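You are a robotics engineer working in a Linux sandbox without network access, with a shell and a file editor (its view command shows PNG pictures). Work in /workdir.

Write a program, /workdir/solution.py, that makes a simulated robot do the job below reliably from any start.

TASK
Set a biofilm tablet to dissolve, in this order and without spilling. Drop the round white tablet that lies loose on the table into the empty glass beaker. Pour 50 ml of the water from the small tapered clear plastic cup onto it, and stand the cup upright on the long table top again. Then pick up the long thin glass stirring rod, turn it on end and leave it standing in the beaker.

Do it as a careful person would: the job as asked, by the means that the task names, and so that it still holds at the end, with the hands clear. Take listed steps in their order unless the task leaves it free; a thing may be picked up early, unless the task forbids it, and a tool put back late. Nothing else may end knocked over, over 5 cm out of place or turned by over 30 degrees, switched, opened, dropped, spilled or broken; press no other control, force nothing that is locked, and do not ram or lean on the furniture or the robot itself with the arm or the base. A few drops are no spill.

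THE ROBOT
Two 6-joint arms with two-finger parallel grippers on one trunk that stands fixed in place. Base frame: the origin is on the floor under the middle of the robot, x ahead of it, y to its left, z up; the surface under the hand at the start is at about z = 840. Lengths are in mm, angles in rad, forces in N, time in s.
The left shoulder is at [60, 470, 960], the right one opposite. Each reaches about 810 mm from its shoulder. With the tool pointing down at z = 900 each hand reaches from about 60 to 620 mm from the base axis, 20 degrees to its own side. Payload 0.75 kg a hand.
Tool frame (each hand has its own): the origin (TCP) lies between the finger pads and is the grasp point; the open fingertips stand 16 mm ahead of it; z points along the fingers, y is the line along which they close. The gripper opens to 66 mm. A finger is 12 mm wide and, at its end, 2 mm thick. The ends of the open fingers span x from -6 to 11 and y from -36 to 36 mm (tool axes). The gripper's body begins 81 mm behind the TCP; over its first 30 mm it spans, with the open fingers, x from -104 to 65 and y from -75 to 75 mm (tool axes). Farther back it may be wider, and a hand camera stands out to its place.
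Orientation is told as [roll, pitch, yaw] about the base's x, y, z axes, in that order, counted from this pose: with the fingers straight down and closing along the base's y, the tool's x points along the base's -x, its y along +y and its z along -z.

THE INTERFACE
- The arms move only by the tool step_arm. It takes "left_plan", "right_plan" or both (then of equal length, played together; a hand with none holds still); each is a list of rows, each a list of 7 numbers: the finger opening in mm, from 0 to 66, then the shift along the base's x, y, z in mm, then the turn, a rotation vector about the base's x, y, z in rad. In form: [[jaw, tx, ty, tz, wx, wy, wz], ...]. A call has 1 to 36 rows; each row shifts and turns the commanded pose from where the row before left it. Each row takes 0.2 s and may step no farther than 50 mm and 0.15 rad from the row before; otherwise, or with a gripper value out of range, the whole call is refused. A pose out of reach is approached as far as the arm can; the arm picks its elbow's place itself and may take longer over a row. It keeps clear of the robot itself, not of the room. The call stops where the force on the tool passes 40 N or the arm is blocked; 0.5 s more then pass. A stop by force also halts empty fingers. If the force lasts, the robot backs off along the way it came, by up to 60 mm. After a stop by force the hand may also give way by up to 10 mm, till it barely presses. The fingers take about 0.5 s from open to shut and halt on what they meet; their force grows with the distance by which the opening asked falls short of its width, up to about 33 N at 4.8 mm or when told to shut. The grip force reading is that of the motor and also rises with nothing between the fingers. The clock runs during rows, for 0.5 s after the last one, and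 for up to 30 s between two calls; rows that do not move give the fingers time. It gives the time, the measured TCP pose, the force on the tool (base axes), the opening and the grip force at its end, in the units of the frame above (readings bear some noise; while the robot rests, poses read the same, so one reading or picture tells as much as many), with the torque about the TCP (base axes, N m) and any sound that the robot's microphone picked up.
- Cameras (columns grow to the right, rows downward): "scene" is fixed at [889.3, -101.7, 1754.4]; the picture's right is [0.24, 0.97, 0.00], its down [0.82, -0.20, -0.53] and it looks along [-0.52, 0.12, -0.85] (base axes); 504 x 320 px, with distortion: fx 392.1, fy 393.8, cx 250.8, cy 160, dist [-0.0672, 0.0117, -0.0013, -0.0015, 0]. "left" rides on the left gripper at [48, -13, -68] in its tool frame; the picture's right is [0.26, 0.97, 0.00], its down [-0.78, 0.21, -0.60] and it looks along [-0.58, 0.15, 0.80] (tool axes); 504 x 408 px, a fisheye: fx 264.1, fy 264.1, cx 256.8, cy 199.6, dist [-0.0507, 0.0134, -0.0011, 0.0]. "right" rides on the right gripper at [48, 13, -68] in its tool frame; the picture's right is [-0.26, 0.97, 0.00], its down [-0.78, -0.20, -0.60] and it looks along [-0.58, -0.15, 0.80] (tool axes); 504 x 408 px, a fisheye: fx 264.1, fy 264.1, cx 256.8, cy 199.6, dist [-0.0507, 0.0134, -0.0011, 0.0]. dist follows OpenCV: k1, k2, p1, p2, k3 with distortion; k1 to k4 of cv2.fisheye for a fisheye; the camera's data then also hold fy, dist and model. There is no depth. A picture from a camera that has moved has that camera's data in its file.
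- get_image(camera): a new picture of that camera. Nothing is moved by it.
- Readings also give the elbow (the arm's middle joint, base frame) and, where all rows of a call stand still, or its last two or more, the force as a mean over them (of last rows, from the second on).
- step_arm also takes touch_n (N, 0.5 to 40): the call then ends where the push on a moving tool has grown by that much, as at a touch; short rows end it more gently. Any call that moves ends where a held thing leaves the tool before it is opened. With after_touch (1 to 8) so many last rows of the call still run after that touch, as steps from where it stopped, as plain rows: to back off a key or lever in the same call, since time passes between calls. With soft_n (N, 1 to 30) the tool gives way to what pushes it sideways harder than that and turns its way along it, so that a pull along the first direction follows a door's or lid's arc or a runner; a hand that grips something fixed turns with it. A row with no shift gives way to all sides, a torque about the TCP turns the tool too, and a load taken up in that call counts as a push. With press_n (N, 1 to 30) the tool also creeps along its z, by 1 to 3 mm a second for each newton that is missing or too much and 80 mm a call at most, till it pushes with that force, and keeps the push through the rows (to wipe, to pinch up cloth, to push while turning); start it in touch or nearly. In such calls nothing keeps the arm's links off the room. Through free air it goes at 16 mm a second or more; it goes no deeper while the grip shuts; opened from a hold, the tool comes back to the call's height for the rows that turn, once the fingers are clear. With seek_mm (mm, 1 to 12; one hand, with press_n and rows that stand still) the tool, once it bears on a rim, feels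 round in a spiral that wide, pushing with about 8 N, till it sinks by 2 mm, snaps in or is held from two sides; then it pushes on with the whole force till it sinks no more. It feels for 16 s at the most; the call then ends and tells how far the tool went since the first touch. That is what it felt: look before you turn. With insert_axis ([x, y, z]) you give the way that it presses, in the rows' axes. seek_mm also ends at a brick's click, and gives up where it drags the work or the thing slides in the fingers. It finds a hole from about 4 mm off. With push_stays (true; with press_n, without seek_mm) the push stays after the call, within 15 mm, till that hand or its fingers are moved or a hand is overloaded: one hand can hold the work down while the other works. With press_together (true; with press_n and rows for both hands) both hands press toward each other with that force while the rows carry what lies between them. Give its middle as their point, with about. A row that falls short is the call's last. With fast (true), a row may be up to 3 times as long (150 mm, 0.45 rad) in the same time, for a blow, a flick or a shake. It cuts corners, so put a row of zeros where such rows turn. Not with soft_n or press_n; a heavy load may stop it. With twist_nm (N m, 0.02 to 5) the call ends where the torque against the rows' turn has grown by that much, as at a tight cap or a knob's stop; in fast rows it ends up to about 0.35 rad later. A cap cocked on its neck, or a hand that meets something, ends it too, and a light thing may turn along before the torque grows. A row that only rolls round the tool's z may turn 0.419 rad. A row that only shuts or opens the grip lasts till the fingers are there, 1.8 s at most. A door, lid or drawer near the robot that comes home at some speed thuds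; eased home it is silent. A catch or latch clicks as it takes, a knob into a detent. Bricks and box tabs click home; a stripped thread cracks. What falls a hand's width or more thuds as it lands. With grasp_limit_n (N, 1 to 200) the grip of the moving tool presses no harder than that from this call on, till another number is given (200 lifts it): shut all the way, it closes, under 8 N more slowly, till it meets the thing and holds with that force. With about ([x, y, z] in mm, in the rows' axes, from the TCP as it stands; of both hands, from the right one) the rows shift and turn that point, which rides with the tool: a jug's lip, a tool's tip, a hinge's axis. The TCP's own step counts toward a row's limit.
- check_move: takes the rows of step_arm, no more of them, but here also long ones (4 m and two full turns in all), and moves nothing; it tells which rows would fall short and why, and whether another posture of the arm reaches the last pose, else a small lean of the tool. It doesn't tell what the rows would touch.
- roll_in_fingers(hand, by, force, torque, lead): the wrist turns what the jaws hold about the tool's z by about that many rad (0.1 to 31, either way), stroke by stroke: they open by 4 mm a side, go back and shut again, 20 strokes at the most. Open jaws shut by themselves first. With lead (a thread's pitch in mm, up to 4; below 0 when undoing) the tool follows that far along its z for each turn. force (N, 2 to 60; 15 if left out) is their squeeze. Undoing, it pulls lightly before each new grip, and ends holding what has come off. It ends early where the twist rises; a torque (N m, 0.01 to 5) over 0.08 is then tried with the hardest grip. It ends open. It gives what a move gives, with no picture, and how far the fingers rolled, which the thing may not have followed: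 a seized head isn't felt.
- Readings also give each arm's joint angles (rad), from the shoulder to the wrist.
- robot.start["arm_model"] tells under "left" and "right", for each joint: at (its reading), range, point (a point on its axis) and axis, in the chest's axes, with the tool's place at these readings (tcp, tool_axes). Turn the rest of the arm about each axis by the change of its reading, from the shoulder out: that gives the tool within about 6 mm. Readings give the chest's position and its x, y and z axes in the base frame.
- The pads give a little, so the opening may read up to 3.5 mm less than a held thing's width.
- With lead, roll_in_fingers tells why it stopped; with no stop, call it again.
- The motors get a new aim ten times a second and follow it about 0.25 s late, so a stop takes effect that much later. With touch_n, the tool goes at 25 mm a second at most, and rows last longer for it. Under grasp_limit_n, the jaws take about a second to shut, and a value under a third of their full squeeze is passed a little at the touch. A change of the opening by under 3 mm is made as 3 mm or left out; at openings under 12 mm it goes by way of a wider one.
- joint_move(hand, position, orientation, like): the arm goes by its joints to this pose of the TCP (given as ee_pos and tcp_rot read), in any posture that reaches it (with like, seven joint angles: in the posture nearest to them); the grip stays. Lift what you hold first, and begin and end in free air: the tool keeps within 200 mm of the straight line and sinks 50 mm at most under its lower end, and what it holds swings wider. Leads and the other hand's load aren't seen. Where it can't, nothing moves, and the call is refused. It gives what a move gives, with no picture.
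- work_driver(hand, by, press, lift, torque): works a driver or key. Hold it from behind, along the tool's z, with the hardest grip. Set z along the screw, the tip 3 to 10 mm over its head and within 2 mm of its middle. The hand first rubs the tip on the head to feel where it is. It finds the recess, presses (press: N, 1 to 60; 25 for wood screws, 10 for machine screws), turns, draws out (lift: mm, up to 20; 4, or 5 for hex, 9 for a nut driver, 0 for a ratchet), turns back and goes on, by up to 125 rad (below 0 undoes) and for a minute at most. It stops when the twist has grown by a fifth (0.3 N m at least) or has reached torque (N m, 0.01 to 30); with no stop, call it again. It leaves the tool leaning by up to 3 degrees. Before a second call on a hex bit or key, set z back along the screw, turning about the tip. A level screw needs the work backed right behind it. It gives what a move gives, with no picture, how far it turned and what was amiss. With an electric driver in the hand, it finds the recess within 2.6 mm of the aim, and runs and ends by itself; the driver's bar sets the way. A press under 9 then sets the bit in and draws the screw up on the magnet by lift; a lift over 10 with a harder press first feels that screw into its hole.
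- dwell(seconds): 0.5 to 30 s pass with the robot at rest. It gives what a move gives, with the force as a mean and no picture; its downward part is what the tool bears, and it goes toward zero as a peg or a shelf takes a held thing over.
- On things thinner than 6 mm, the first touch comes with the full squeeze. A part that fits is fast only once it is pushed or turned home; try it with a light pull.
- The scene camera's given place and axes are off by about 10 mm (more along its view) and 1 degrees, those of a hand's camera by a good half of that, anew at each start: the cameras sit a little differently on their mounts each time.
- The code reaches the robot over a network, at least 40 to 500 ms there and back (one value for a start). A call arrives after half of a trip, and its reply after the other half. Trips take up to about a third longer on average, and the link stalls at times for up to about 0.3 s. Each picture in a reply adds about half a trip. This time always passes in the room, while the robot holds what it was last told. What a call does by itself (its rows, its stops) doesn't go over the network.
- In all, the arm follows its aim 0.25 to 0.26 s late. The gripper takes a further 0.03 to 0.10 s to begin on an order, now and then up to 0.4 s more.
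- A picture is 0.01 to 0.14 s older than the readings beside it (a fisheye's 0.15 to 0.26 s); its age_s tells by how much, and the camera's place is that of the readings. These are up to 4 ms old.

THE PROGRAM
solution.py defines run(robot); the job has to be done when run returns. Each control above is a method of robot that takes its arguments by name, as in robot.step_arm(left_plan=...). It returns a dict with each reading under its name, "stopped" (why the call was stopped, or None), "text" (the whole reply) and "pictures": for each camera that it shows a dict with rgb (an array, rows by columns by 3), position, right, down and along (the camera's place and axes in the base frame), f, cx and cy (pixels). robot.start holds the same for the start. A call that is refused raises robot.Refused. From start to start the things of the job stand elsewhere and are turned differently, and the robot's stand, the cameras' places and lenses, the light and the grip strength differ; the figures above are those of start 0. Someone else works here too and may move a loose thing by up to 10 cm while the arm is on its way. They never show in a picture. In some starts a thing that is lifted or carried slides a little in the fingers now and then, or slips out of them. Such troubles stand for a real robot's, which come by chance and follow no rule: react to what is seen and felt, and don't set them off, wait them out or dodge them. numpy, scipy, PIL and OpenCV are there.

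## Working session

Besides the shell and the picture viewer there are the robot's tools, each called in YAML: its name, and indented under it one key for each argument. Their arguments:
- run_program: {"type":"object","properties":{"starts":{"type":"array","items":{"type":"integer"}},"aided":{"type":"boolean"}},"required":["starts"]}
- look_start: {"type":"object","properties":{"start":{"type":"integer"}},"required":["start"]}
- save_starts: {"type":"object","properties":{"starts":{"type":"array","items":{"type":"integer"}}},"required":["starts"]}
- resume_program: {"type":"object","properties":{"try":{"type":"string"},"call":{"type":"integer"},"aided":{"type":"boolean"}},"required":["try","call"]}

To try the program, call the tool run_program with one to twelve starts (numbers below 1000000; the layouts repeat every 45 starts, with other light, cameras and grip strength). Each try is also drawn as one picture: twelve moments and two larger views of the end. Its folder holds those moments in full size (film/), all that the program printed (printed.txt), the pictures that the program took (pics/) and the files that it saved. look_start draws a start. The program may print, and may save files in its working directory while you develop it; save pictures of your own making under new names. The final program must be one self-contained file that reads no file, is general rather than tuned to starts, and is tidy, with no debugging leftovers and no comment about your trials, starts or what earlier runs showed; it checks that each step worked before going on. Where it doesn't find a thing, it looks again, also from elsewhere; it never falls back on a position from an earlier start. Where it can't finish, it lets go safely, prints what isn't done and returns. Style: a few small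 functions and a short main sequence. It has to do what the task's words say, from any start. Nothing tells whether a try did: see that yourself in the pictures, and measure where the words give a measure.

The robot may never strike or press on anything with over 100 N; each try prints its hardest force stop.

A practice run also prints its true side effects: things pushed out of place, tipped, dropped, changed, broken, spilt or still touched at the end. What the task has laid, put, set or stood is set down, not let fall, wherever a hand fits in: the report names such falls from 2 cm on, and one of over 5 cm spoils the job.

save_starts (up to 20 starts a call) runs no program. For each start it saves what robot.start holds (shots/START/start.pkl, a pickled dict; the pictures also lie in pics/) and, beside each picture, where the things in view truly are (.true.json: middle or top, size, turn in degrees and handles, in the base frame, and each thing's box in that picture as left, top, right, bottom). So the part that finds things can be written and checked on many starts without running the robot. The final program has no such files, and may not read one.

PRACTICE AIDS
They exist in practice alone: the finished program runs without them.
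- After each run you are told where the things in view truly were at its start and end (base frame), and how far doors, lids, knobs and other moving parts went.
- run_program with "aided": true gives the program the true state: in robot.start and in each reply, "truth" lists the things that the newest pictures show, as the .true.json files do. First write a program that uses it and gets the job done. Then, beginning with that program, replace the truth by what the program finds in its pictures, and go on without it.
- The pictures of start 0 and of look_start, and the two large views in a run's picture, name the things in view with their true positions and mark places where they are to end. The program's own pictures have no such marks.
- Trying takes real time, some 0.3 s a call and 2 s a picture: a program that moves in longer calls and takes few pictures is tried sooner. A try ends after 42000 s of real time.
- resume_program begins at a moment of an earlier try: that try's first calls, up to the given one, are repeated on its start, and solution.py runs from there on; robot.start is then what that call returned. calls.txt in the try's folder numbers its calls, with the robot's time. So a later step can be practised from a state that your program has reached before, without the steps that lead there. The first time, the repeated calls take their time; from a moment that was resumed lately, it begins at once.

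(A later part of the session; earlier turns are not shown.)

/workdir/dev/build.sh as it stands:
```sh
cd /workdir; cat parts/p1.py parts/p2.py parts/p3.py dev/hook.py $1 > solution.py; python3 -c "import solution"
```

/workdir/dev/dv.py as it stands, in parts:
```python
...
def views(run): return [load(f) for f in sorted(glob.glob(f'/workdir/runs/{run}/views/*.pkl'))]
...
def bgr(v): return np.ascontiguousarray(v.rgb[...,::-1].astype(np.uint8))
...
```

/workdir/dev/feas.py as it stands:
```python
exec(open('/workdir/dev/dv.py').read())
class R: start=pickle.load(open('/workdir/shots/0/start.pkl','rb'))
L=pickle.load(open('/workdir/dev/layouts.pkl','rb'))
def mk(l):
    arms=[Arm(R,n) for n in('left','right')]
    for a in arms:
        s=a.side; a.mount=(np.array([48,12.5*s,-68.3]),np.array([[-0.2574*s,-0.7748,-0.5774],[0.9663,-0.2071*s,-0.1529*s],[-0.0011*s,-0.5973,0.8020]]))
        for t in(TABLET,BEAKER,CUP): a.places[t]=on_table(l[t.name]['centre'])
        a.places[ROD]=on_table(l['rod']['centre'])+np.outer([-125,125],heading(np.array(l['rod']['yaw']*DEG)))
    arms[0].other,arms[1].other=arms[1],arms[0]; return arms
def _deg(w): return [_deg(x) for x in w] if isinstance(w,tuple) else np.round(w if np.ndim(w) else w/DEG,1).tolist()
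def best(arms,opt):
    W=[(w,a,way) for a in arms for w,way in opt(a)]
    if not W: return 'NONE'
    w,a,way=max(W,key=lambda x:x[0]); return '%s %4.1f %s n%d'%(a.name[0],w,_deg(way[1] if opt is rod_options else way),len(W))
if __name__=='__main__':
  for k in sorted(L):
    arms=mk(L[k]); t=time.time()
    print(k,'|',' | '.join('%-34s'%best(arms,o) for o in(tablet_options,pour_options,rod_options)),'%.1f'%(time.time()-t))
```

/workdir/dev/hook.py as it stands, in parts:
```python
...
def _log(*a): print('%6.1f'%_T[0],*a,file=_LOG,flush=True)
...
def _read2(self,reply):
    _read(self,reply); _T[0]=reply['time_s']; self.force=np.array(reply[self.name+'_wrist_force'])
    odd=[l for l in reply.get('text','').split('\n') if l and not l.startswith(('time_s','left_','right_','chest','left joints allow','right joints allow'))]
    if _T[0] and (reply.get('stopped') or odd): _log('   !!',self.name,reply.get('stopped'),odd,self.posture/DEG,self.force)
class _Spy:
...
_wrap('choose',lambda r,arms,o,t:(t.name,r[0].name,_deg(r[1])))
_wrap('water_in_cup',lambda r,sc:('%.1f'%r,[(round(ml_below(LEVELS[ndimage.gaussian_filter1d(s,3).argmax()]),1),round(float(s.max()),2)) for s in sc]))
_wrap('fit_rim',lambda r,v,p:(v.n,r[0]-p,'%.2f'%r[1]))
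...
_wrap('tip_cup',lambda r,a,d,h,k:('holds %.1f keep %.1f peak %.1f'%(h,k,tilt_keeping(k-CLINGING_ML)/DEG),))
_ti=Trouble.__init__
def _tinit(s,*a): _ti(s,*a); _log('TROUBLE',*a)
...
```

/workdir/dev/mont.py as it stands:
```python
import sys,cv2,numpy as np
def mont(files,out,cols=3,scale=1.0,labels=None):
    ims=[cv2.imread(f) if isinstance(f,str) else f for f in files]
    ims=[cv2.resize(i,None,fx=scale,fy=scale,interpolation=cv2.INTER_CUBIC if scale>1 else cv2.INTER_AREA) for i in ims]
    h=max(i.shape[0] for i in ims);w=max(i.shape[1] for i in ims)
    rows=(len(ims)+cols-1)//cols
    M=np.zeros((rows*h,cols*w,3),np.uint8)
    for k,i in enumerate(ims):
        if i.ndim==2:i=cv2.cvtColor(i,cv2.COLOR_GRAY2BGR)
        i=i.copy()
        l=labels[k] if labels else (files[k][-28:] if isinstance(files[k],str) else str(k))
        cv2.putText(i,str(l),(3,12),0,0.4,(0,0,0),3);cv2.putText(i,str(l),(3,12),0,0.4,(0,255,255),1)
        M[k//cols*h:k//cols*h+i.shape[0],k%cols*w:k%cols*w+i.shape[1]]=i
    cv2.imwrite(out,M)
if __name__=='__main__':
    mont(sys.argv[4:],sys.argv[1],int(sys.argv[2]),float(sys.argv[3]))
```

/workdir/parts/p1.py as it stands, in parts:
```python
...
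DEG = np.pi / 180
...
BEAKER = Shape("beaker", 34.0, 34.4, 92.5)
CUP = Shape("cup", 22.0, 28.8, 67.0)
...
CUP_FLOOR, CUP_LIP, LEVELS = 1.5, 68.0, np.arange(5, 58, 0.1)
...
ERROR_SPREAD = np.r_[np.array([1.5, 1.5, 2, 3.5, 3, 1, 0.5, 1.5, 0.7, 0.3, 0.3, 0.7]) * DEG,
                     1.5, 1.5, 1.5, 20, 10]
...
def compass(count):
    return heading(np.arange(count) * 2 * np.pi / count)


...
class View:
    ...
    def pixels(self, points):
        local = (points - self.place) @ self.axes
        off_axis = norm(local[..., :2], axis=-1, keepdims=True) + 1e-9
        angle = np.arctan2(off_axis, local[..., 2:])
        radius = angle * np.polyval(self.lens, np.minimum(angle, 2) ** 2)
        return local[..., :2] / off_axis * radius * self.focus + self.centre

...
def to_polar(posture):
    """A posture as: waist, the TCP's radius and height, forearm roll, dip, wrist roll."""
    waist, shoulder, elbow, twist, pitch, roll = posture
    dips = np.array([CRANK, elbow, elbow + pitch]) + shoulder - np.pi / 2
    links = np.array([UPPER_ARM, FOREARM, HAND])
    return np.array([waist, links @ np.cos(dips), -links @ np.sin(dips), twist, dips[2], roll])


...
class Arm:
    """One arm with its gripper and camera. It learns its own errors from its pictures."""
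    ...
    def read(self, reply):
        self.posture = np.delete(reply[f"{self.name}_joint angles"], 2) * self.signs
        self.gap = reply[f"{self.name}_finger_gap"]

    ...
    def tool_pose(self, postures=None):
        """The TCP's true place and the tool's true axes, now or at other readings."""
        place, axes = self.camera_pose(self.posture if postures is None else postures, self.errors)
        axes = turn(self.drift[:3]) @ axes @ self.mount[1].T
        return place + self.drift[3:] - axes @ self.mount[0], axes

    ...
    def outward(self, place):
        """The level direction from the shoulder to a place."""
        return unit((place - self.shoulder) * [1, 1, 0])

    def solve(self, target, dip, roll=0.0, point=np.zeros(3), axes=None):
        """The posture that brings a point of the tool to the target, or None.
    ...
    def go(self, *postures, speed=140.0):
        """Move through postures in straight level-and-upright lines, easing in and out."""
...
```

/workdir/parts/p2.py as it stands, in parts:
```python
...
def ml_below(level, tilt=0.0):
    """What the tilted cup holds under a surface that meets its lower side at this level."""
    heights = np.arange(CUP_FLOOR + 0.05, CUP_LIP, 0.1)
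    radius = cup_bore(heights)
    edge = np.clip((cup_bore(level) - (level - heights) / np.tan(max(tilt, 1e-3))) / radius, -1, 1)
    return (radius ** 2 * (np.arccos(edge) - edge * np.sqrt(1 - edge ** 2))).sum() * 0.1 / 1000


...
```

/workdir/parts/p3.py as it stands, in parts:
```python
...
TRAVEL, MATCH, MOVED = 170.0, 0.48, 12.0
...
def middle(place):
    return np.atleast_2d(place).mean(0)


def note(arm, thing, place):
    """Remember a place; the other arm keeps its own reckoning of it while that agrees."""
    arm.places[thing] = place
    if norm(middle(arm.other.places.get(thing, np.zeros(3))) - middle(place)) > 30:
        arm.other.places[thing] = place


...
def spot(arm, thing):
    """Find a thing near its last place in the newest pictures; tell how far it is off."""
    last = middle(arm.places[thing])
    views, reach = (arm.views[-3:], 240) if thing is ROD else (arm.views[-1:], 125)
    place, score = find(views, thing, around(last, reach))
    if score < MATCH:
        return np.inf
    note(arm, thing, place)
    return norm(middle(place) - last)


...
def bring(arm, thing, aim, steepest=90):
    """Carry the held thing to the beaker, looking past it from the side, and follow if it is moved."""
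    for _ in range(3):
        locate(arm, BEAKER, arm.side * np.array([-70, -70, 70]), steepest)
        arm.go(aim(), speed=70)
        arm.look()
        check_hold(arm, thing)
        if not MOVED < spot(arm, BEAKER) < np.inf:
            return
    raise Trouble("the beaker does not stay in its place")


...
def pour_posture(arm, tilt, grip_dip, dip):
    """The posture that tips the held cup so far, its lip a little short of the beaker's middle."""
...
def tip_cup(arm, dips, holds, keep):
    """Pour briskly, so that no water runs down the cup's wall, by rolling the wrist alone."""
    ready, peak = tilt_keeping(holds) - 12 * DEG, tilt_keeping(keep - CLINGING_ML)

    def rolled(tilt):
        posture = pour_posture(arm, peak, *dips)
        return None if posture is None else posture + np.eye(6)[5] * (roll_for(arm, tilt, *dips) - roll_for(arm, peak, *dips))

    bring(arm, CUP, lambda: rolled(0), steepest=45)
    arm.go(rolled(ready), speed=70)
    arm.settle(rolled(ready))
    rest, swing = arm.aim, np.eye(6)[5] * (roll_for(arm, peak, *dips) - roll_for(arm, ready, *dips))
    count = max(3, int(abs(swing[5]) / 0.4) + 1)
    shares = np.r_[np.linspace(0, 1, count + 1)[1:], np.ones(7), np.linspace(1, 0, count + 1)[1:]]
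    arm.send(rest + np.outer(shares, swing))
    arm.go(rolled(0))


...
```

```bash
cd /workdir; head -90 runs/023_start16/log.txt | cut -c1-220
```

```text
  76.6 find 5 cup [500.8 275.2] 1.06  survey
  76.6 find 11 cup [505.  270.4] 0.46  survey
  76.6 find 5 beaker [484.3  59.3] 0.76  survey
  76.6 find 11 beaker [486.5  61. ] 0.76  survey
  76.6 find 5 tablet [383.7 183.1] 0.79  survey
  76.6 find 11 tablet [386.6 182.5] 0.75  survey
  76.6 find 5 rod [387.4 -27. ] 0.98  survey
  76.6 find 11 rod [390.2 -18.9] 0.98  survey
  91.8 find 12 beaker [483.6  58.6] 0.71 [-0.7 -0.7] tablet_in_beaker
  91.8 tablet_in_beaker False
  94.3 find 13 beaker [483.5  58.5] 0.69 [-0.1 -0.1] choose
  97.6 find 14 tablet [383.2 181.3] 0.79 [-0.5 -1.8] choose
  97.6 choose tablet left [75.0, 0.0]
 104.2 find 15 tablet [384.5 181.5] 0.79 [1.3 0.2] drop_tablet
 104.2 find 15 cup [501.3 270.9] 0.68 [ 0.5 -4.3] drop_tablet
 104.2 find 15 beaker [485.   57.6] 0.39 [ 1.5 -0.9] drop_tablet
 107.2 find 16 tablet [383.2 179.9] 0.78 [-1.3 -1.6] drop_tablet
 107.2 find 16 cup [500.2 268.9] 0.31 [-1.1 -2. ] drop_tablet
 107.2 find 16 beaker [487.3  59.5] 0.11 [3.8 1. ] drop_tablet
 117.0    !! left stopped in row 6 (left hand): the held thing left the tool; the commanded pose is now the measured one ['stopped in row 6 (left hand): the held thing left the tool; the commanded pose is now the measure
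 117.0 TROUBLE the left arm stopped: stopped in row 6 (left hand): the held thing left the tool; the commanded pose is now the measured one
 130.7 find 17 beaker [484.5  56.7] 0.75 [ 1.  -1.8] tablet_in_beaker
 130.7 tablet_in_beaker False
 133.2 find 18 beaker [483.8  58. ] 0.77 [-0.7  1.3] choose
 136.5 find 19 tablet [382.2 180. ] 0.79 [-1.   0.1] choose
 136.5 choose tablet left [75.0, 0.0]
 143.3 find 20 tablet [382.4 180.5] 0.79 [0.2 0.5] drop_tablet
 143.3 find 20 cup [500.9 269.9] 0.70 [-0.4 -1. ] drop_tablet
 143.3 find 20 beaker [485.6  57.1] 0.36 [ 1.8 -0.9] drop_tablet
 146.1 find 21 tablet [382.6 178.4] 0.78 [ 0.2 -2.1] drop_tablet
 146.1 find 21 cup [500.7 272. ] 0.30 [-0.2  2.1] drop_tablet
 146.1 find 21 beaker [396.6 170.4] 0.10 [-87.2 112.4] drop_tablet
 157.7    !! left stopped in row 13 (left hand): the held thing left the tool; the commanded pose is now the measured one ['stopped in row 13 (left hand): the held thing left the tool; the commanded pose is now the measu
 157.7 TROUBLE the left arm stopped: stopped in row 13 (left hand): the held thing left the tool; the commanded pose is now the measured one
 170.8 find 22 beaker [484.5  57. ] 0.76 [ 0.7 -1. ] tablet_in_beaker
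 170.8 tablet_in_beaker False
 173.3 find 23 beaker [483.8  57.5] 0.70 [-0.7  0.5] choose
 176.7 find 24 tablet [385.8 179.4] 0.79 [3.2 1. ] choose
 176.7 choose tablet left [75.0, 0.0]
 183.5 find 25 tablet [384.8 178.1] 0.79 [-1.  -1.3] drop_tablet
 183.5 find 25 cup [500.8 270.4] 0.70 [-0.1  0.5] drop_tablet
 183.5 find 25 beaker [485.3  56.6] 0.39 [ 1.5 -0.9] drop_tablet
 186.3 find 26 tablet [385.8 177.6] 0.78 [ 1.  -0.5] drop_tablet
 186.3 find 26 cup [498.1 270. ] 0.29 [-2.7 -0.4] drop_tablet
 186.3 find 26 beaker [484.   53.4] 0.17 [ 0.2 -4.1] drop_tablet
 197.6 check_hold tablet 48.1 48.1
 200.5 find 27 beaker [483.7  57.7] 0.82 [-0.1  0.2] bring
 203.9 check_hold tablet 48.1 48.1
 203.9 find 28 beaker [483.8  56.2] 0.32 [ 0.1 -1.5] drop_tablet
 227.2 find 29 beaker [483.9  57.3] 0.66 [ 0.2 -0.4] tablet_in_beaker
 227.2 tablet_in_beaker True
 239.7 find 30 beaker [483.8  57.5] 0.64 [-0.1  0.2] choose
 243.7 find 31 cup [501.5 272.2] 1.00 [0.7 1.8] choose
 243.7 choose cup left [40.0, 40.0]
 251.6 find 32 cup [500.5 277.4] 0.86 [-1.   5.2] gauge_cup
 251.6 find 32 beaker [485.1  63.1] 0.23 [1.3 5.6] gauge_cup
 254.4 find 33 cup [500.1 273.1] 0.68 [-0.4 -4.3] gauge_cup
 254.4 find 33 beaker [486.7  56.6] 0.28 [ 2.9 -0.9] gauge_cup
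 254.4 fit_rim 32 [ 2.4  3.6 -0.8] 0.82
 254.4 fit_rim 33 [ 1.2 -0.2 -0.2] 0.68
 254.4 water_in_cup 80.2 [(np.float64(80.4), 0.81), (np.float64(79.9), 0.97)]
 266.0 check_hold cup 53.5 53.5
 268.7 find 34 beaker [484.5  57.9] 0.45 [0.7 0.4] bring
 271.1 find 35 beaker [484.5  57.9] 0.46 [0.7 0.4] bring
 274.4 find 36 beaker [486.6  58.5] 0.36 [2.8 1. ] bring
 274.4 TROUBLE the beaker is gone from its place
 368.1 find 42 beaker [483.7  58.2] 0.82  survey
 368.1 find 48 beaker [486.5  59.6] 0.76  survey
 375.9 find 49 beaker [483.8  57.8] 0.64 [ 0.1 -0.4] choose
 379.9 find 50 cup [501.7 272.1] 0.99 [ 1.6 -1. ] choose
 379.9 choose cup left [40.0, 40.0]
 387.6 find 51 cup [500.7 277.6] 0.85 [-1.   5.5] gauge_cup
 387.6 find 51 beaker [484.8  65.8] 0.21 [1. 8.] gauge_cup
 390.4 find 52 cup [500.6 273. ] 0.64 [-0.1 -4.6] gauge_cup
 390.4 find 52 beaker [486.8  56.8] 0.28 [ 3. -1.] gauge_cup
 390.4 fit_rim 51 [ 2.4  3.8 -1. ] 0.82
 390.4 fit_rim 52 [ 0.8  0.  -0.2] 0.67
 390.4 water_in_cup 80.4 [(np.float64(80.8), 0.81), (np.float64(80.2), 0.97)]
 402.4 check_hold cup 52.9 52.9
 405.2 find 53 beaker [484.2  57.7] 0.47 [ 0.4 -0.1] bring
 407.5 find 54 beaker [484.2  58. ] 0.44 [0.4 0.2] bring
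 410.8 find 55 beaker [486.3  58.8] 0.39 [2.5 1. ] bring
 410.8 TROUBLE the beaker is gone from its place
 501.3 find 61 beaker [484.6  58.7] 0.71  survey
 501.3 find 67 beaker [486.2  58.2] 0.72  survey
 509.4 find 68 beaker [483.9  58. ] 0.65 [-0.7 -0.7] choose
 513.3 find 69 cup [503.8 273.5] 0.99 [3.2 0.5] choose
 513.3 choose cup left [40.0, 40.0]
 521.4 find 70 cup [503.1 277.6] 0.89 [-0.7  4.1] gauge_cup
 521.4 find 70 beaker [484.9  65.4] 0.20 [1.  7.4] gauge_cup
```

View /workdir/runs/023_start16/film.png

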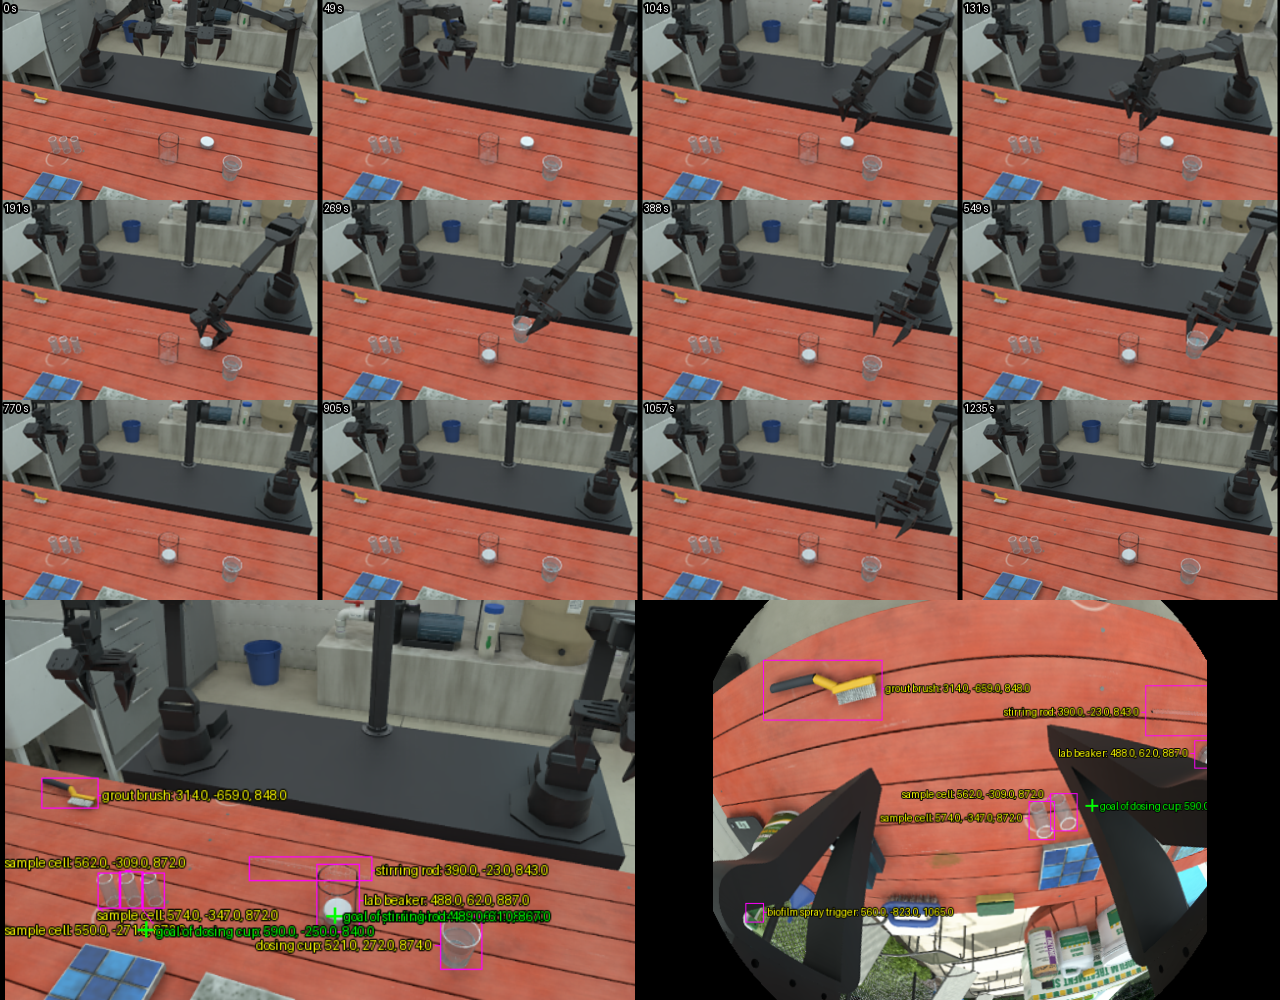

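```bash
cd /workdir; grep '!!' runs/023_start16/log.txt | cut -c200-600; sed -n '/^3[0-9] /p' runs/023_start16/calls.txt | head -0; grep -n "" runs/023_start16/calls.txt | sed -n 42,64p | cut -c1-260; rm -f v/*.png; python3 - <<'E'
exec(open('/workdir/dev/dv.py').read())
A=views('023_start16')[:40]
I=[16,27,28,33,34,36]
mont([bgr(A[i])[::-1,::-1].copy() for i in I],'v/a.png',3,1,I)
E
```

```text
se is now the measured one'] [-42.3   9.5 106.9   0.9  46.5   3. ] [ 0.8 -0.8  0. ]
pose is now the measured one'] [-42.6   4.4  96.4   1.   61.8   2.6] [ 0.1 -0.2 -0.1]
42:42 107.5 s get_image
43:43 110.3 s step_arm
44:44 112.2 s step_arm
45:45 114.7 s step_arm
46:46 117.0 s step_arm
47:47 119.1 s step_arm
48:48 124.2 s step_arm
49:49 125.2 s joint_move
50:50 130.7 s step_arm
51:51 130.9 s get_image
52:52 133.2 s step_arm
53:53 133.4 s get_image
54:54 136.5 s step_arm
55:55 136.7 s get_image
56:56 138.7 s step_arm
57:57 140.6 s step_arm
58:58 143.3 s step_arm
59:59 143.5 s get_image
60:60 146.1 s step_arm
61:61 146.3 s get_image
62:62 149.1 s step_arm
63:63 151.0 s step_arm
64:64 153.3 s step_arm
```

View /workdir/v/a.png

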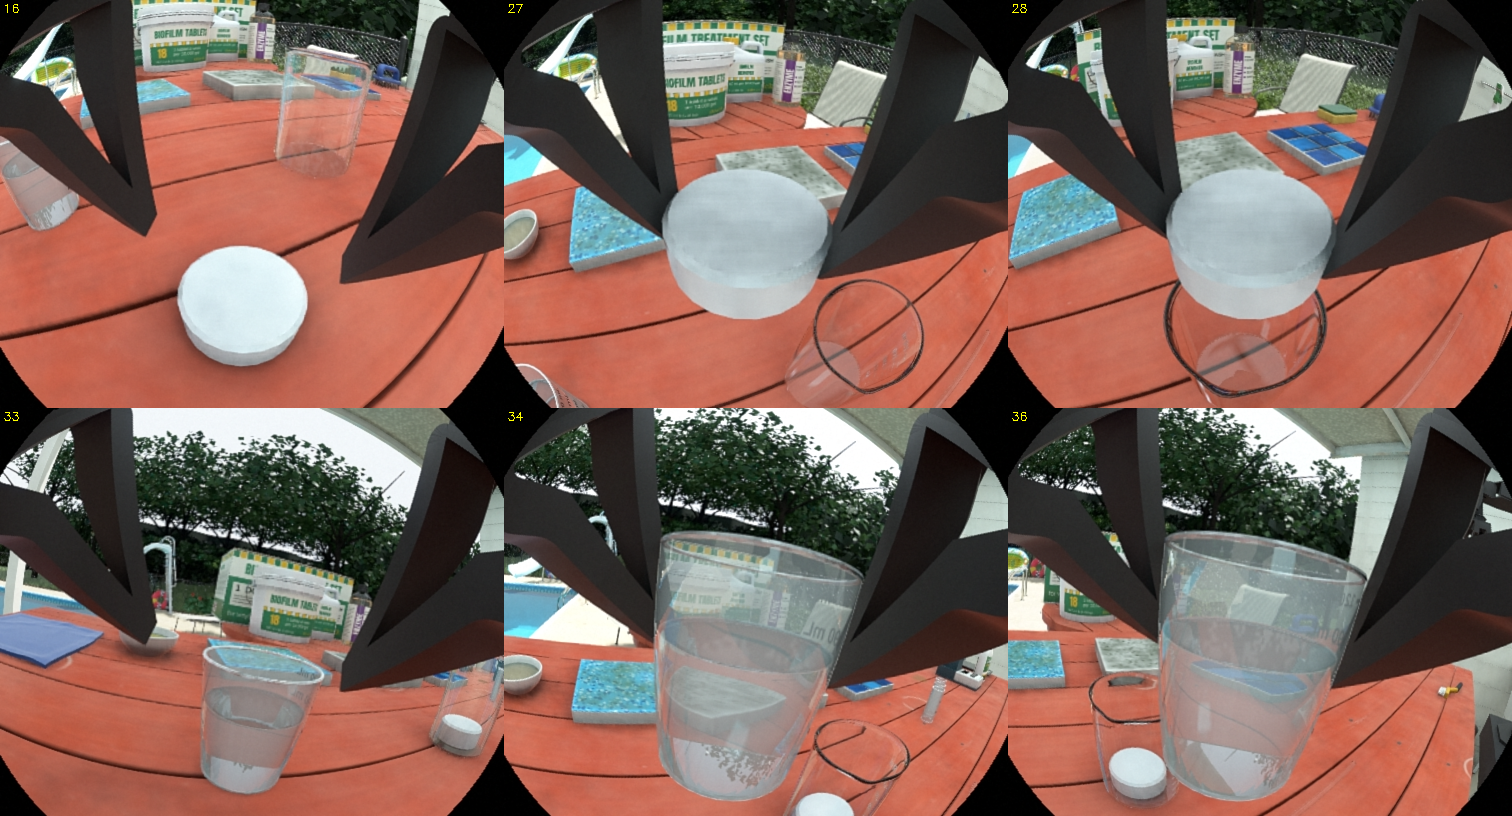

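```bash
cd /workdir; grep -E 'check_hold|water_in' runs/023_start16/log.txt | cut -c1-120;  rm -f v/*.png; python3 - <<'E'
exec(open('/workdir/dev/dv.py').read())
A=views('023_start16')
for q in ([-42.3,9.5,106.9,0.9,46.5,3.],[-42.6,4.4,96.4,1.,61.8,2.6]): print(to_polar(np.array(q)*DEG)[1:3]+[0,120])
print(to_polar(A[16].d['posture'])[1:3]+[0,120],A[16].d['tool'][0])
I=[i for i,v in enumerate(A) if v.tag[:2]==['locate','bring'] and v.d['gap']>51]
I=I[0::3]+I[2::3][:4]
mont([bgr(A[i])[::-1,::-1][90:,110:400].copy() for i in I],'v/a.png',6,.85,I)
E
ls runs/023_start16 runs/023_start16/film
```

```text
 197.6 check_hold tablet 48.1 48.1
 203.9 check_hold tablet 48.1 48.1
 254.4 water_in_cup 80.2 [(np.float64(80.4), 0.81), (np.float64(79.9), 0.97)]
 266.0 check_hold cup 53.5 53.5
 390.4 water_in_cup 80.4 [(np.float64(80.8), 0.81), (np.float64(80.2), 0.97)]
 402.4 check_hold cup 52.9 52.9
 524.2 water_in_cup 80.4 [(np.float64(80.8), 0.82), (np.float64(80.2), 0.97)]
 535.8 check_hold cup 53.2 53.2
 657.8 water_in_cup 80.4 [(np.float64(80.6), 0.79), (np.float64(80.2), 0.97)]
 669.6 check_hold cup 52.4 52.4
 794.0 water_in_cup 80.4 [(np.float64(80.4), 0.81), (np.float64(80.4), 0.98)]
 806.5 check_hold cup 52.1 52.1
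 927.9 water_in_cup 80.6 [(np.float64(80.6), 0.83), (np.float64(80.8), 0.97)]
 939.7 check_hold cup 52.7 52.7
1061.8 water_in_cup 80.6 [(np.float64(80.6), 0.79), (np.float64(80.6), 0.97)]
1073.9 check_hold cup 52.4 52.4
1195.8 water_in_cup 80.6 [(np.float64(80.6), 0.82), (np.float64(80.4), 0.97)]
1207.2 check_hold cup 52.7 52.7
[435.7  81.8]
[436.8 167.8]
[437.6  59.8] [386.1 182.4 894.9]
runs/023_start16:
calls.txt
film
film.png
log.txt
pics
printed.txt
solution.py
views

runs/023_start16/film:
00_0s.png
01_49s.png
02_104s.png
03_131s.png
04_191s.png
05_269s.png
06_388s.png
07_549s.png
08_770s.png
09_905s.png
10_1057s.png
11_1235s.png
```

View /workdir/v/a.png

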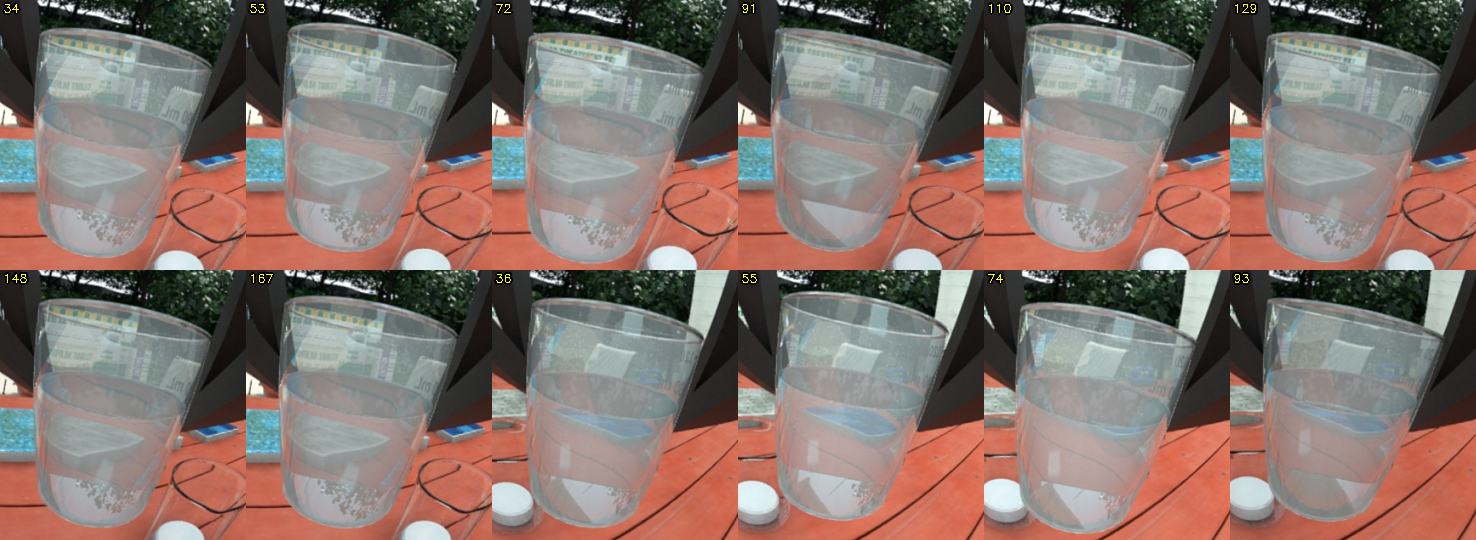

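```bash
cd /workdir; rm -f v/*.png; python3 - <<'E'
exec(open('/workdir/dev/feas.py').read().split("if __name__")[0])
A=views('023_start16')[:40]; v=A[34]
arms=mk(L[16]); a=arms[0]; a.mount=v.d['mount']; P=a.places[BEAKER]; out=a.outward(P)
S=[];N=[]
for back,dip in((80,45),(110,45),(130,42),(170,40)):
  im=bgr(v)
  for aside,c in((70,(0,255,0)),(110,(255,255,0)),(-80,(0,255,255)),(-120,(255,0,255))):
    q=a.solve(P-back*out+aside*np.cross(Z,out)+170*Z,dip*DEG); pl,ax=a.tool_pose(q); v.place,v.axes=pl+ax@a.mount[0],ax@a.mount[1]
    for h in(0,92):
        cv2.polylines(im,[np.round(v.pixels(P+34*compass(40)+h*Z)).astype(np.int32)],True,c)
  S.append(im[::-1,::-1].copy()); N.append((back,dip))
mont(S,'v/a.png',2,1,N)
q=pour_posture(a,70*DEG,40*DEG,40*DEG); t=a.tool_pose(q)[0]-P; print(t@out,t@np.cross(Z,out),t[2])
E
```

```text
21.70555963848902 35.90234735498918 151.78867863552136
```

View /workdir/v/a.png

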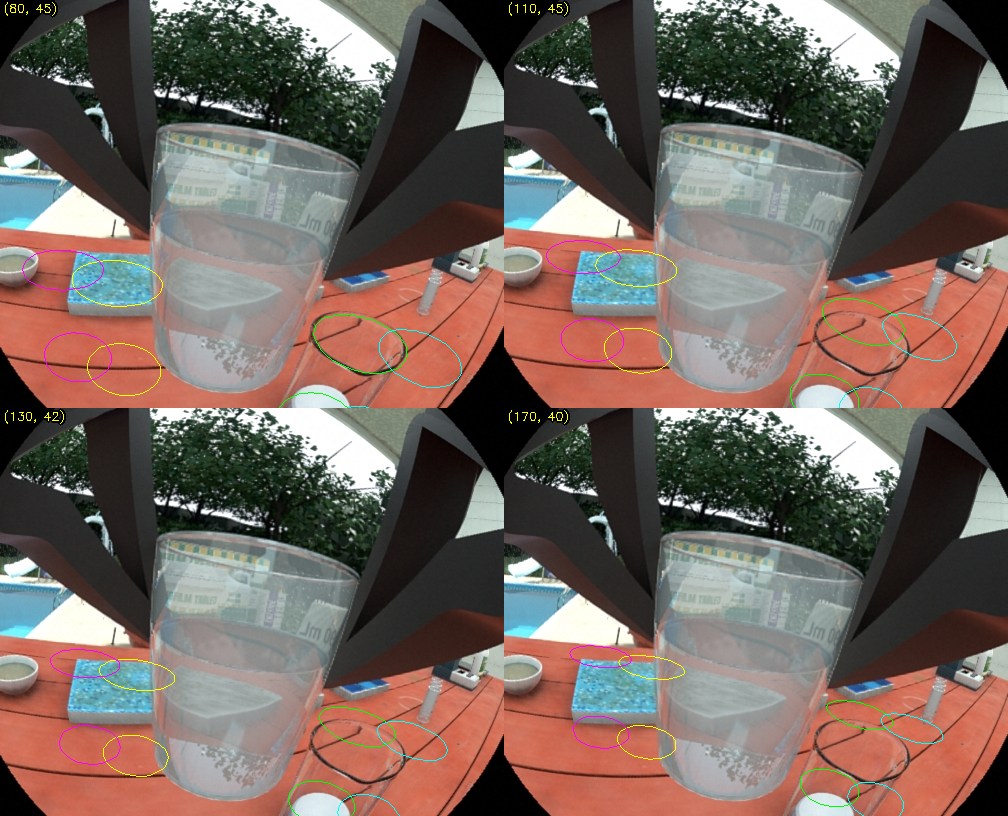

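```bash
cd /workdir; python3 - <<'E'
p=open('/workdir/parts/p3.py').read()
p=p.replace('''    if score < MATCH:
        return np.inf
    note(arm, thing, place)
    return norm(middle(place) - last)
''','''    off = norm(middle(place) - last)
    if score > MATCH:
        note(arm, thing, place)
    return off if score > MATCH or (score > MATCH / 2 and off < MOVED) else np.inf
''')
p=p.replace("arm.side * np.array([-70, -70, 70])","arm.side * np.array([95, 95, -70])")
p=p.replace('''    bring(arm, CUP, lambda: rolled(0), steepest=45)
    arm.go(rolled(ready), speed=70)
''','''    bring(arm, CUP, lambda: rolled(ready), steepest=45)
''')
open('/workdir/parts/p3.py','w').write(p)
p=open('/workdir/dev/hook.py').read()
p=p.replace("_ti=Trouble","""_grip=Arm.grip
def _grip2(self,jaw,force=200):
    _grip(self,jaw,force)
    if jaw==0: _log('grip',self.name,self.gap,self.force,'tcp',self.tool_pose()[0])
Arm.grip=_grip2
_ti=Trouble""")
p=p.replace("(round(ml_below(LEVELS[ndimage.gaussian_filter1d(s,3).argmax()]),1),","(round(float(ml_below(LEVELS[ndimage.gaussian_filter1d(s,3).argmax()])),1),")
p=p.replace("reply.get('stopped'),odd,","odd or reply.get('stopped'),")
open('/workdir/dev/hook.py','w').write(p)
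E
sh dev/build.sh dev/none.py
```

```text
(no output)
```

run_program:
  starts: [16]

```text
start 16: the program ran to its end; ended at 619 s after 242 calls; force stops 0; side effects: none; picture: runs/024_start16/film.png
truly, at the start (base frame, mm): pool tablet middle [387.0, 185.0, 850.0], turned -89.0 degrees; lab beaker middle [488.0, 62.0, 887.0], turned -43.0 degrees; dosing cup middle [507.0, 277.0, 874.0], turned -2.0 degrees; patio table top [590.0, -250.0, 840.0], turned -90.0 degrees; stirring rod middle [390.0, -23.0, 843.0], turned 92.0 degrees; sample cell middle [550.0, -271.0, 872.0], turned -90.0 degrees
truly, at the end (base frame, mm): lab beaker middle [488.0, 62.0, 887.0], turned -43.0 degrees; dosing cup middle [508.0, 276.0, 874.0], turned -2.0 degrees; patio table top [590.0, -250.0, 840.0], turned -90.0 degrees; stirring rod middle [320.0, -9.0, 844.0], turned 91.0 degrees; grout brush middle [314.0, -659.0, 848.0], turned -90.0 degrees; sample cell middle [574.0, -347.0, 872.0], turned -90.0 degrees; sample cell middle [562.0, -309.0, 872.0], turned -90.0 degrees; sample cell middle [550.0, -271.0, 872.0], turned -90.0 degrees; biofilm spray trigger middle [560.0, -823.0, 1065.0], turned to -0.0 degrees (shut 0.0, open 20.0)
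truly, parts that move: biofilm spray trigger turns from 0 (shut) to 20 (open) degrees: -0 at the start, -0 to -0 on the way, -0 at the end; power key slides from 0 (shut) to 2 (open) mm: -0 at the start, -0 to -0 on the way, -0 at the end
Poured 47 ml.
Trouble: the beaker cannot be seen under the rod.
Trouble: the right arm stopped: stopped in row 6 (right hand): the held thing left the tool; the commanded pose is now the measured one.
Trouble: the fingers missed the rod.
Trouble: the rod is gone from its place.
Trouble: the rod is nowhere to be seen.
Trouble: the rod cannot be brought to the beaker.
Trouble: the rod cannot be brought to the beaker.
Trouble: the rod cannot be brought to the beaker.
Not done: stand the rod in the beaker.
```

```bash
cd /workdir; cut -c1-260 runs/024_start16/log.txt | sed -n '9,$p'
```

```text
  92.3 find 12 beaker [485.   58.4] 0.69 [ 0.1 -1.2] tablet_in_beaker
  92.3 tablet_in_beaker False
  94.8 find 13 beaker [485.2  58. ] 0.72 [ 0.2 -0.4] choose
  98.2 find 14 tablet [384.2 181. ] 0.79 [-0.4 -2.4] choose
  98.2 choose tablet left [75.0, 0.0]
 104.7 find 15 tablet [384.  180.9] 0.79 [-0.2 -0.1] drop_tablet
 104.7 find 15 cup [502.1 270.8] 0.71 [ 0.2 -5.5] drop_tablet
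 104.7 find 15 beaker [486.5  57.3] 0.44 [ 1.3 -0.7] drop_tablet
 107.6 find 16 tablet [384.7 180.7] 0.78 [ 0.7 -0.2] drop_tablet
 107.6 find 16 cup [499.  268.9] 0.30 [-3.1 -1.9] drop_tablet
 107.6 find 16 beaker [400.  176.6] 0.09 [-85.2 118.6] drop_tablet
 115.0 grip left 48.6 [1.8 0.2 3.3] tcp [384.4 180.9 861.4]
 118.9 check_hold tablet 48.6 48.6
 122.0 find 17 beaker [485.   57.3] 0.92 [-0.2 -0.7] bring
 125.8 check_hold tablet 48.6 48.6
 125.8 find 18 beaker [484.9  57.5] 0.18 [-0.1  0.2] drop_tablet
 136.2    !! left ['heard: thud'] [-44.5  39.1  51.6   0.9  71.4   2.4] [ 5.8 -6.3 -4. ]
 148.8 find 19 beaker [484.8  57.8] 0.62 [-0.2  0.5] tablet_in_beaker
 148.8 tablet_in_beaker True
 161.2 find 20 beaker [484.6  58. ] 0.67 [-0.2  0.2] choose
 165.2 find 21 cup [502.6 274.1] 0.98 [0.5 3.3] choose
 165.2 choose cup left [40.0, 40.0]
 173.1 find 22 cup [501.1 278.2] 0.88 [-1.5  4.1] gauge_cup
 173.1 find 22 beaker [486.2  64.8] 0.19 [1.6 6.8] gauge_cup
 175.9 find 23 cup [501.  273.9] 0.63 [-0.1 -4.3] gauge_cup
 175.9 find 23 beaker [487.3  58.2] 0.26 [2.7 0.2] gauge_cup
 175.9 fit_rim 22 [ 2.2  3.8 -0.8] 0.82
 175.9 fit_rim 23 [ 1.2 -0.4 -0.4] 0.64
 175.9 water_in_cup 80.4 [(80.4, 0.8), (80.4, 0.98)]
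 184.0 grip left 53.2 [ 9.2 -5.9  1. ] tcp [499.1 274.6 885.7]
 187.5 check_hold cup 53.2 53.2
 191.4 find 24 beaker [485.6  58.7] 0.61 [1.  0.7] bring
 197.8 check_hold cup 53.2 53.2
 197.8 find 25 beaker [485.2  57.2] 0.47 [-0.4 -1.5] tip_cup
 210.8 tip_cup holds 80.4 keep 30.4 peak 66.5
 237.9 find 26 beaker [485.2  58.3] 0.83 [-0.4 -0.4] choose
 241.9 find 27 cup [503.4 273.2] 1.03 [ 2.4 -0.7] choose
 241.9 choose cup left [40.0, 40.0]
 249.7 find 28 cup [503.  277.3] 0.92 [-0.4  4.1] gauge_cup
 249.7 find 28 beaker [485.9  65.5] 0.20 [0.7 7.2] gauge_cup
 252.7 find 29 cup [503.2 273.8] 0.72 [ 0.2 -3.5] gauge_cup
 252.7 find 29 beaker [482.8  54.8] 0.26 [-2.4 -3.5] gauge_cup
 252.7 fit_rim 28 [ 1.2  2.8 -0.6] 0.82
 252.7 fit_rim 29 [0. 0. 0.] 0.63
 252.7 water_in_cup 33.7 [(33.2, 0.81), (34.5, 0.81)]
 259.3 rod_in_beaker False
 265.9 find 30 beaker [484.7  61.7] 0.70 [-0.1  1.3] choose
 269.3 find 31 rod [388.5 -26. ] 0.87 [ 0.4 -7. ] choose
 269.3 choose rod right [[-0.0, 1.0, 0.0], [12.0, 12.0, -163.0]]
 278.4 find 32 rod [388.1 -26. ] 0.93 [-0.5 -0. ] stand_rod
 278.4 find 32 cup [503.5 267.1] 0.05 [ 1.6 -9.2] stand_rod
 278.4 find 32 beaker [484.   59.3] 0.18 [-0.7 -2.4] stand_rod
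 282.1 find 33 rod [388. -25.] 0.94 [-0.  1.] stand_rod
 282.1 find 33 cup [595.  181.5] 0.04 [ 93.1 -94.8] stand_rod
 282.1 find 33 beaker [485.7  50.1] 0.10 [  1.  -11.6] stand_rod
 285.6 find 34 rod [388. -25.] 0.94 [ 0. -0.] stand_rod
 285.6 find 34 cup [573.6 148.3] 0.06 [  71.7 -128. ] stand_rod
 285.6 find 34 beaker [487.1  59.6] 0.09 [ 2.4 -2.1] stand_rod
 294.2 grip right 5.7 [-4.1 -3.5  9.3] tcp [386.5 -80.9 854.6]
 298.3 check_hold rod 5.7 5.7
 308.7 check_hold rod 5.7 5.7
 308.7 find 36 beaker [371.4 131.6] 0.08 [-113.3   69.9] <lambda>
 311.1 check_hold rod 5.7 5.7
 311.1 find 37 beaker [486.3  60.8] 0.07 [ 1.6 -0.9] <lambda>
 313.4 check_hold rod 5.7 5.7
 313.4 find 38 beaker [485.2  58.5] 0.06 [ 0.5 -3.2] <lambda>
 313.4 TROUBLE the beaker cannot be seen under the rod
 346.8 rod_in_beaker False
 353.4 find 39 beaker [484.9  60.8] 0.71 [ 0.2 -0.9] choose
 357.0 find 40 rod [390.5 -25. ] 0.88 [2.5 0. ] choose
 357.0 choose rod right [[-0.0, 1.0, 0.0], [12.0, 12.0, -163.0]]
 366.1 find 41 rod [390.5 -24. ] 0.92 [-0.  1.] stand_rod
 366.1 find 41 cup [502.9 267.5] 0.09 [ 1.  -8.8] stand_rod
 366.1 find 41 beaker [483.9  59. ] 0.21 [-1.  -1.8] stand_rod
 369.8 find 42 rod [390.5 -24. ] 0.94 [ 0. -0.] stand_rod
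 369.8 find 42 cup [545.5 161.7] 0.01 [  43.6 -114.6] stand_rod
 369.8 find 42 beaker [485.4  55.8] 0.10 [ 0.5 -5. ] stand_rod
 373.2 find 43 rod [390.  -24.1] 0.94 [-0.5 -0. ] stand_rod
 373.2 find 43 cup [605.4 297.6] 0.01 [103.5  21.3] stand_rod
 373.2 find 43 beaker [487.4  60. ] 0.08 [ 2.5 -0.8] stand_rod
 381.8 grip right 5.7 [-3.3 -2.1 10.7] tcp [387.3 -80.2 854.5]
 384.1    !! right ['stopped in row 6 (right hand): the held thing left the tool; the commanded pose is now the measured one'] [ 45.8  28.1  78.4  10.9  66.1 -47. ] [-1.5 -0.1  0.7]
 384.1 TROUBLE the right arm stopped: stopped in row 6 (right hand): the held thing left the tool; the commanded pose is now the measured one
 393.6 rod_in_beaker False
 400.2 find 44 beaker [484.5  60.1] 0.72 [-0.4 -0.7] choose
 403.6 find 45 rod [388.7 -28.2] 0.93 [-1.3 -4.1] choose
 403.6 choose rod right [[-0.0, 1.0, 0.0], [12.0, 12.0, -163.0]]
 412.6 find 46 rod [385.7 -27.3] 0.92 [-3.   0.9] stand_rod
 412.6 find 46 cup [502.9 266.7] 0.13 [ 1.  -9.6] stand_rod
 412.6 find 46 beaker [484.1  58.3] 0.20 [-0.4 -1.8] stand_rod
 416.4 find 47 rod [385.7 -28.2] 0.94 [ 0. -1.] stand_rod
 416.4 find 47 cup [584.  163.3] 0.02 [  82.1 -113. ] stand_rod
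 416.4 find 47 beaker [485.7  66. ] 0.10 [1.2 5.9] stand_rod
 420.0 find 48 rod [385.5 -20.3] 0.93 [-0.2  8. ] stand_rod
 420.0 find 48 cup [598.9 279.2] 0.02 [97.   2.9] stand_rod
 420.0 find 48 beaker [486.7  60.1] 0.10 [ 2.2 -0. ] stand_rod
 428.5 grip right 0.0 [13.1 13.  -0.5] tcp [386.4 -77.3 853.4]
 428.5 TROUBLE the fingers missed the rod
 438.3 rod_in_beaker False
 444.9 find 49 beaker [484.7  59.7] 0.73 [ 0.2 -0.4] choose
 448.3 find 50 rod [226.9 150.7] 0.65 [-158.6  171. ] choose
 453.2 find 51 rod [227.  -14.3] 0.41 [   0.1 -165. ] choose
 457.0 find 52 rod [176.4 229.9] 0.36 [-50.4  79.2] choose
 461.4 find 53 rod [176.4 229.9] 0.36 [-50.4  79.2] choose
 461.4 TROUBLE the rod is gone from its place
 471.1 rod_in_beaker False
 542.7 find 59 rod [814.6 255.3] 0.47  survey
 542.7 find 65 rod [ 397. -653.] 0.33  survey
 542.7 TROUBLE the rod is nowhere to be seen
 542.7 rod_in_beaker False
 618.7 find 71 rod [814.7 254.2] 0.50  survey
 618.7 find 77 rod [ 573.9 -740.4] 0.37  survey
 618.7 TROUBLE the rod cannot be brought to the beaker
 618.7 rod_in_beaker False
 618.7 TROUBLE the rod cannot be brought to the beaker
 618.7 rod_in_beaker False
 618.7 TROUBLE the rod cannot be brought to the beaker
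```

View /workdir/runs/024_start16/film.png

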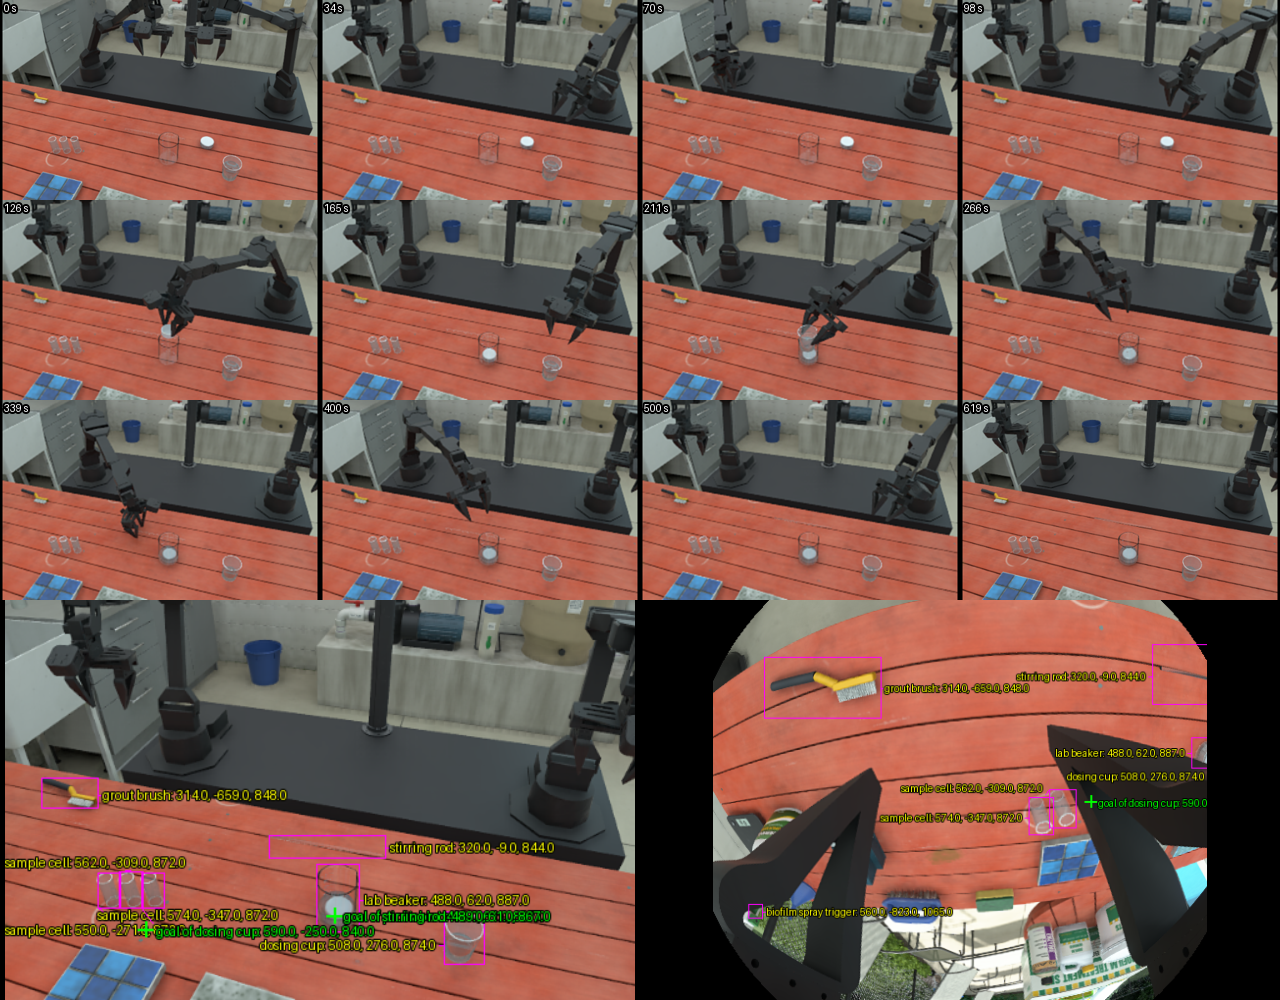

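```bash
cd /workdir; rm -f v/*.png; python3 - <<'E'
exec(open('/workdir/dev/dv.py').read())
A=views('024_start16')
I=[25,34,35,36,48,50]
S=[]
for i in I:
    im=bgr(A[i]); P=A[i].d['places']['beaker']
    if i==36:
        for h in (0,92):
            for u in A[i].pixels(P+34*compass(20)+h*Z): cv2.circle(im,tuple(np.round(u).astype(int).tolist()),1,(0,255,0),-1)
    S.append(im[::-1,::-1].copy() if i!=36 else im)
mont(S,'v/a.png',3,1,I)
print(A[36].place,A[36].d['posture']/DEG,A[36].d['drift'],A[36].d['errors']/ERROR_SPREAD, A[36].d['seam_x'])
E
```

```text
[ 488.4  -41.4 1187.3] [  46.9   22.9   72.4   -1.     7.1 -158.6] [ 0.  -0.  -0.  -0.8 -0.  -0.2] [ 0.2 -0.  -0.1 -0.2 -0.1 -2.2 -0.1  0.1  0.  -0.8 -0.3 -1.2 -0.1 -0.3 -0.6 -0.1 -0.8] -32.841168582849676
```

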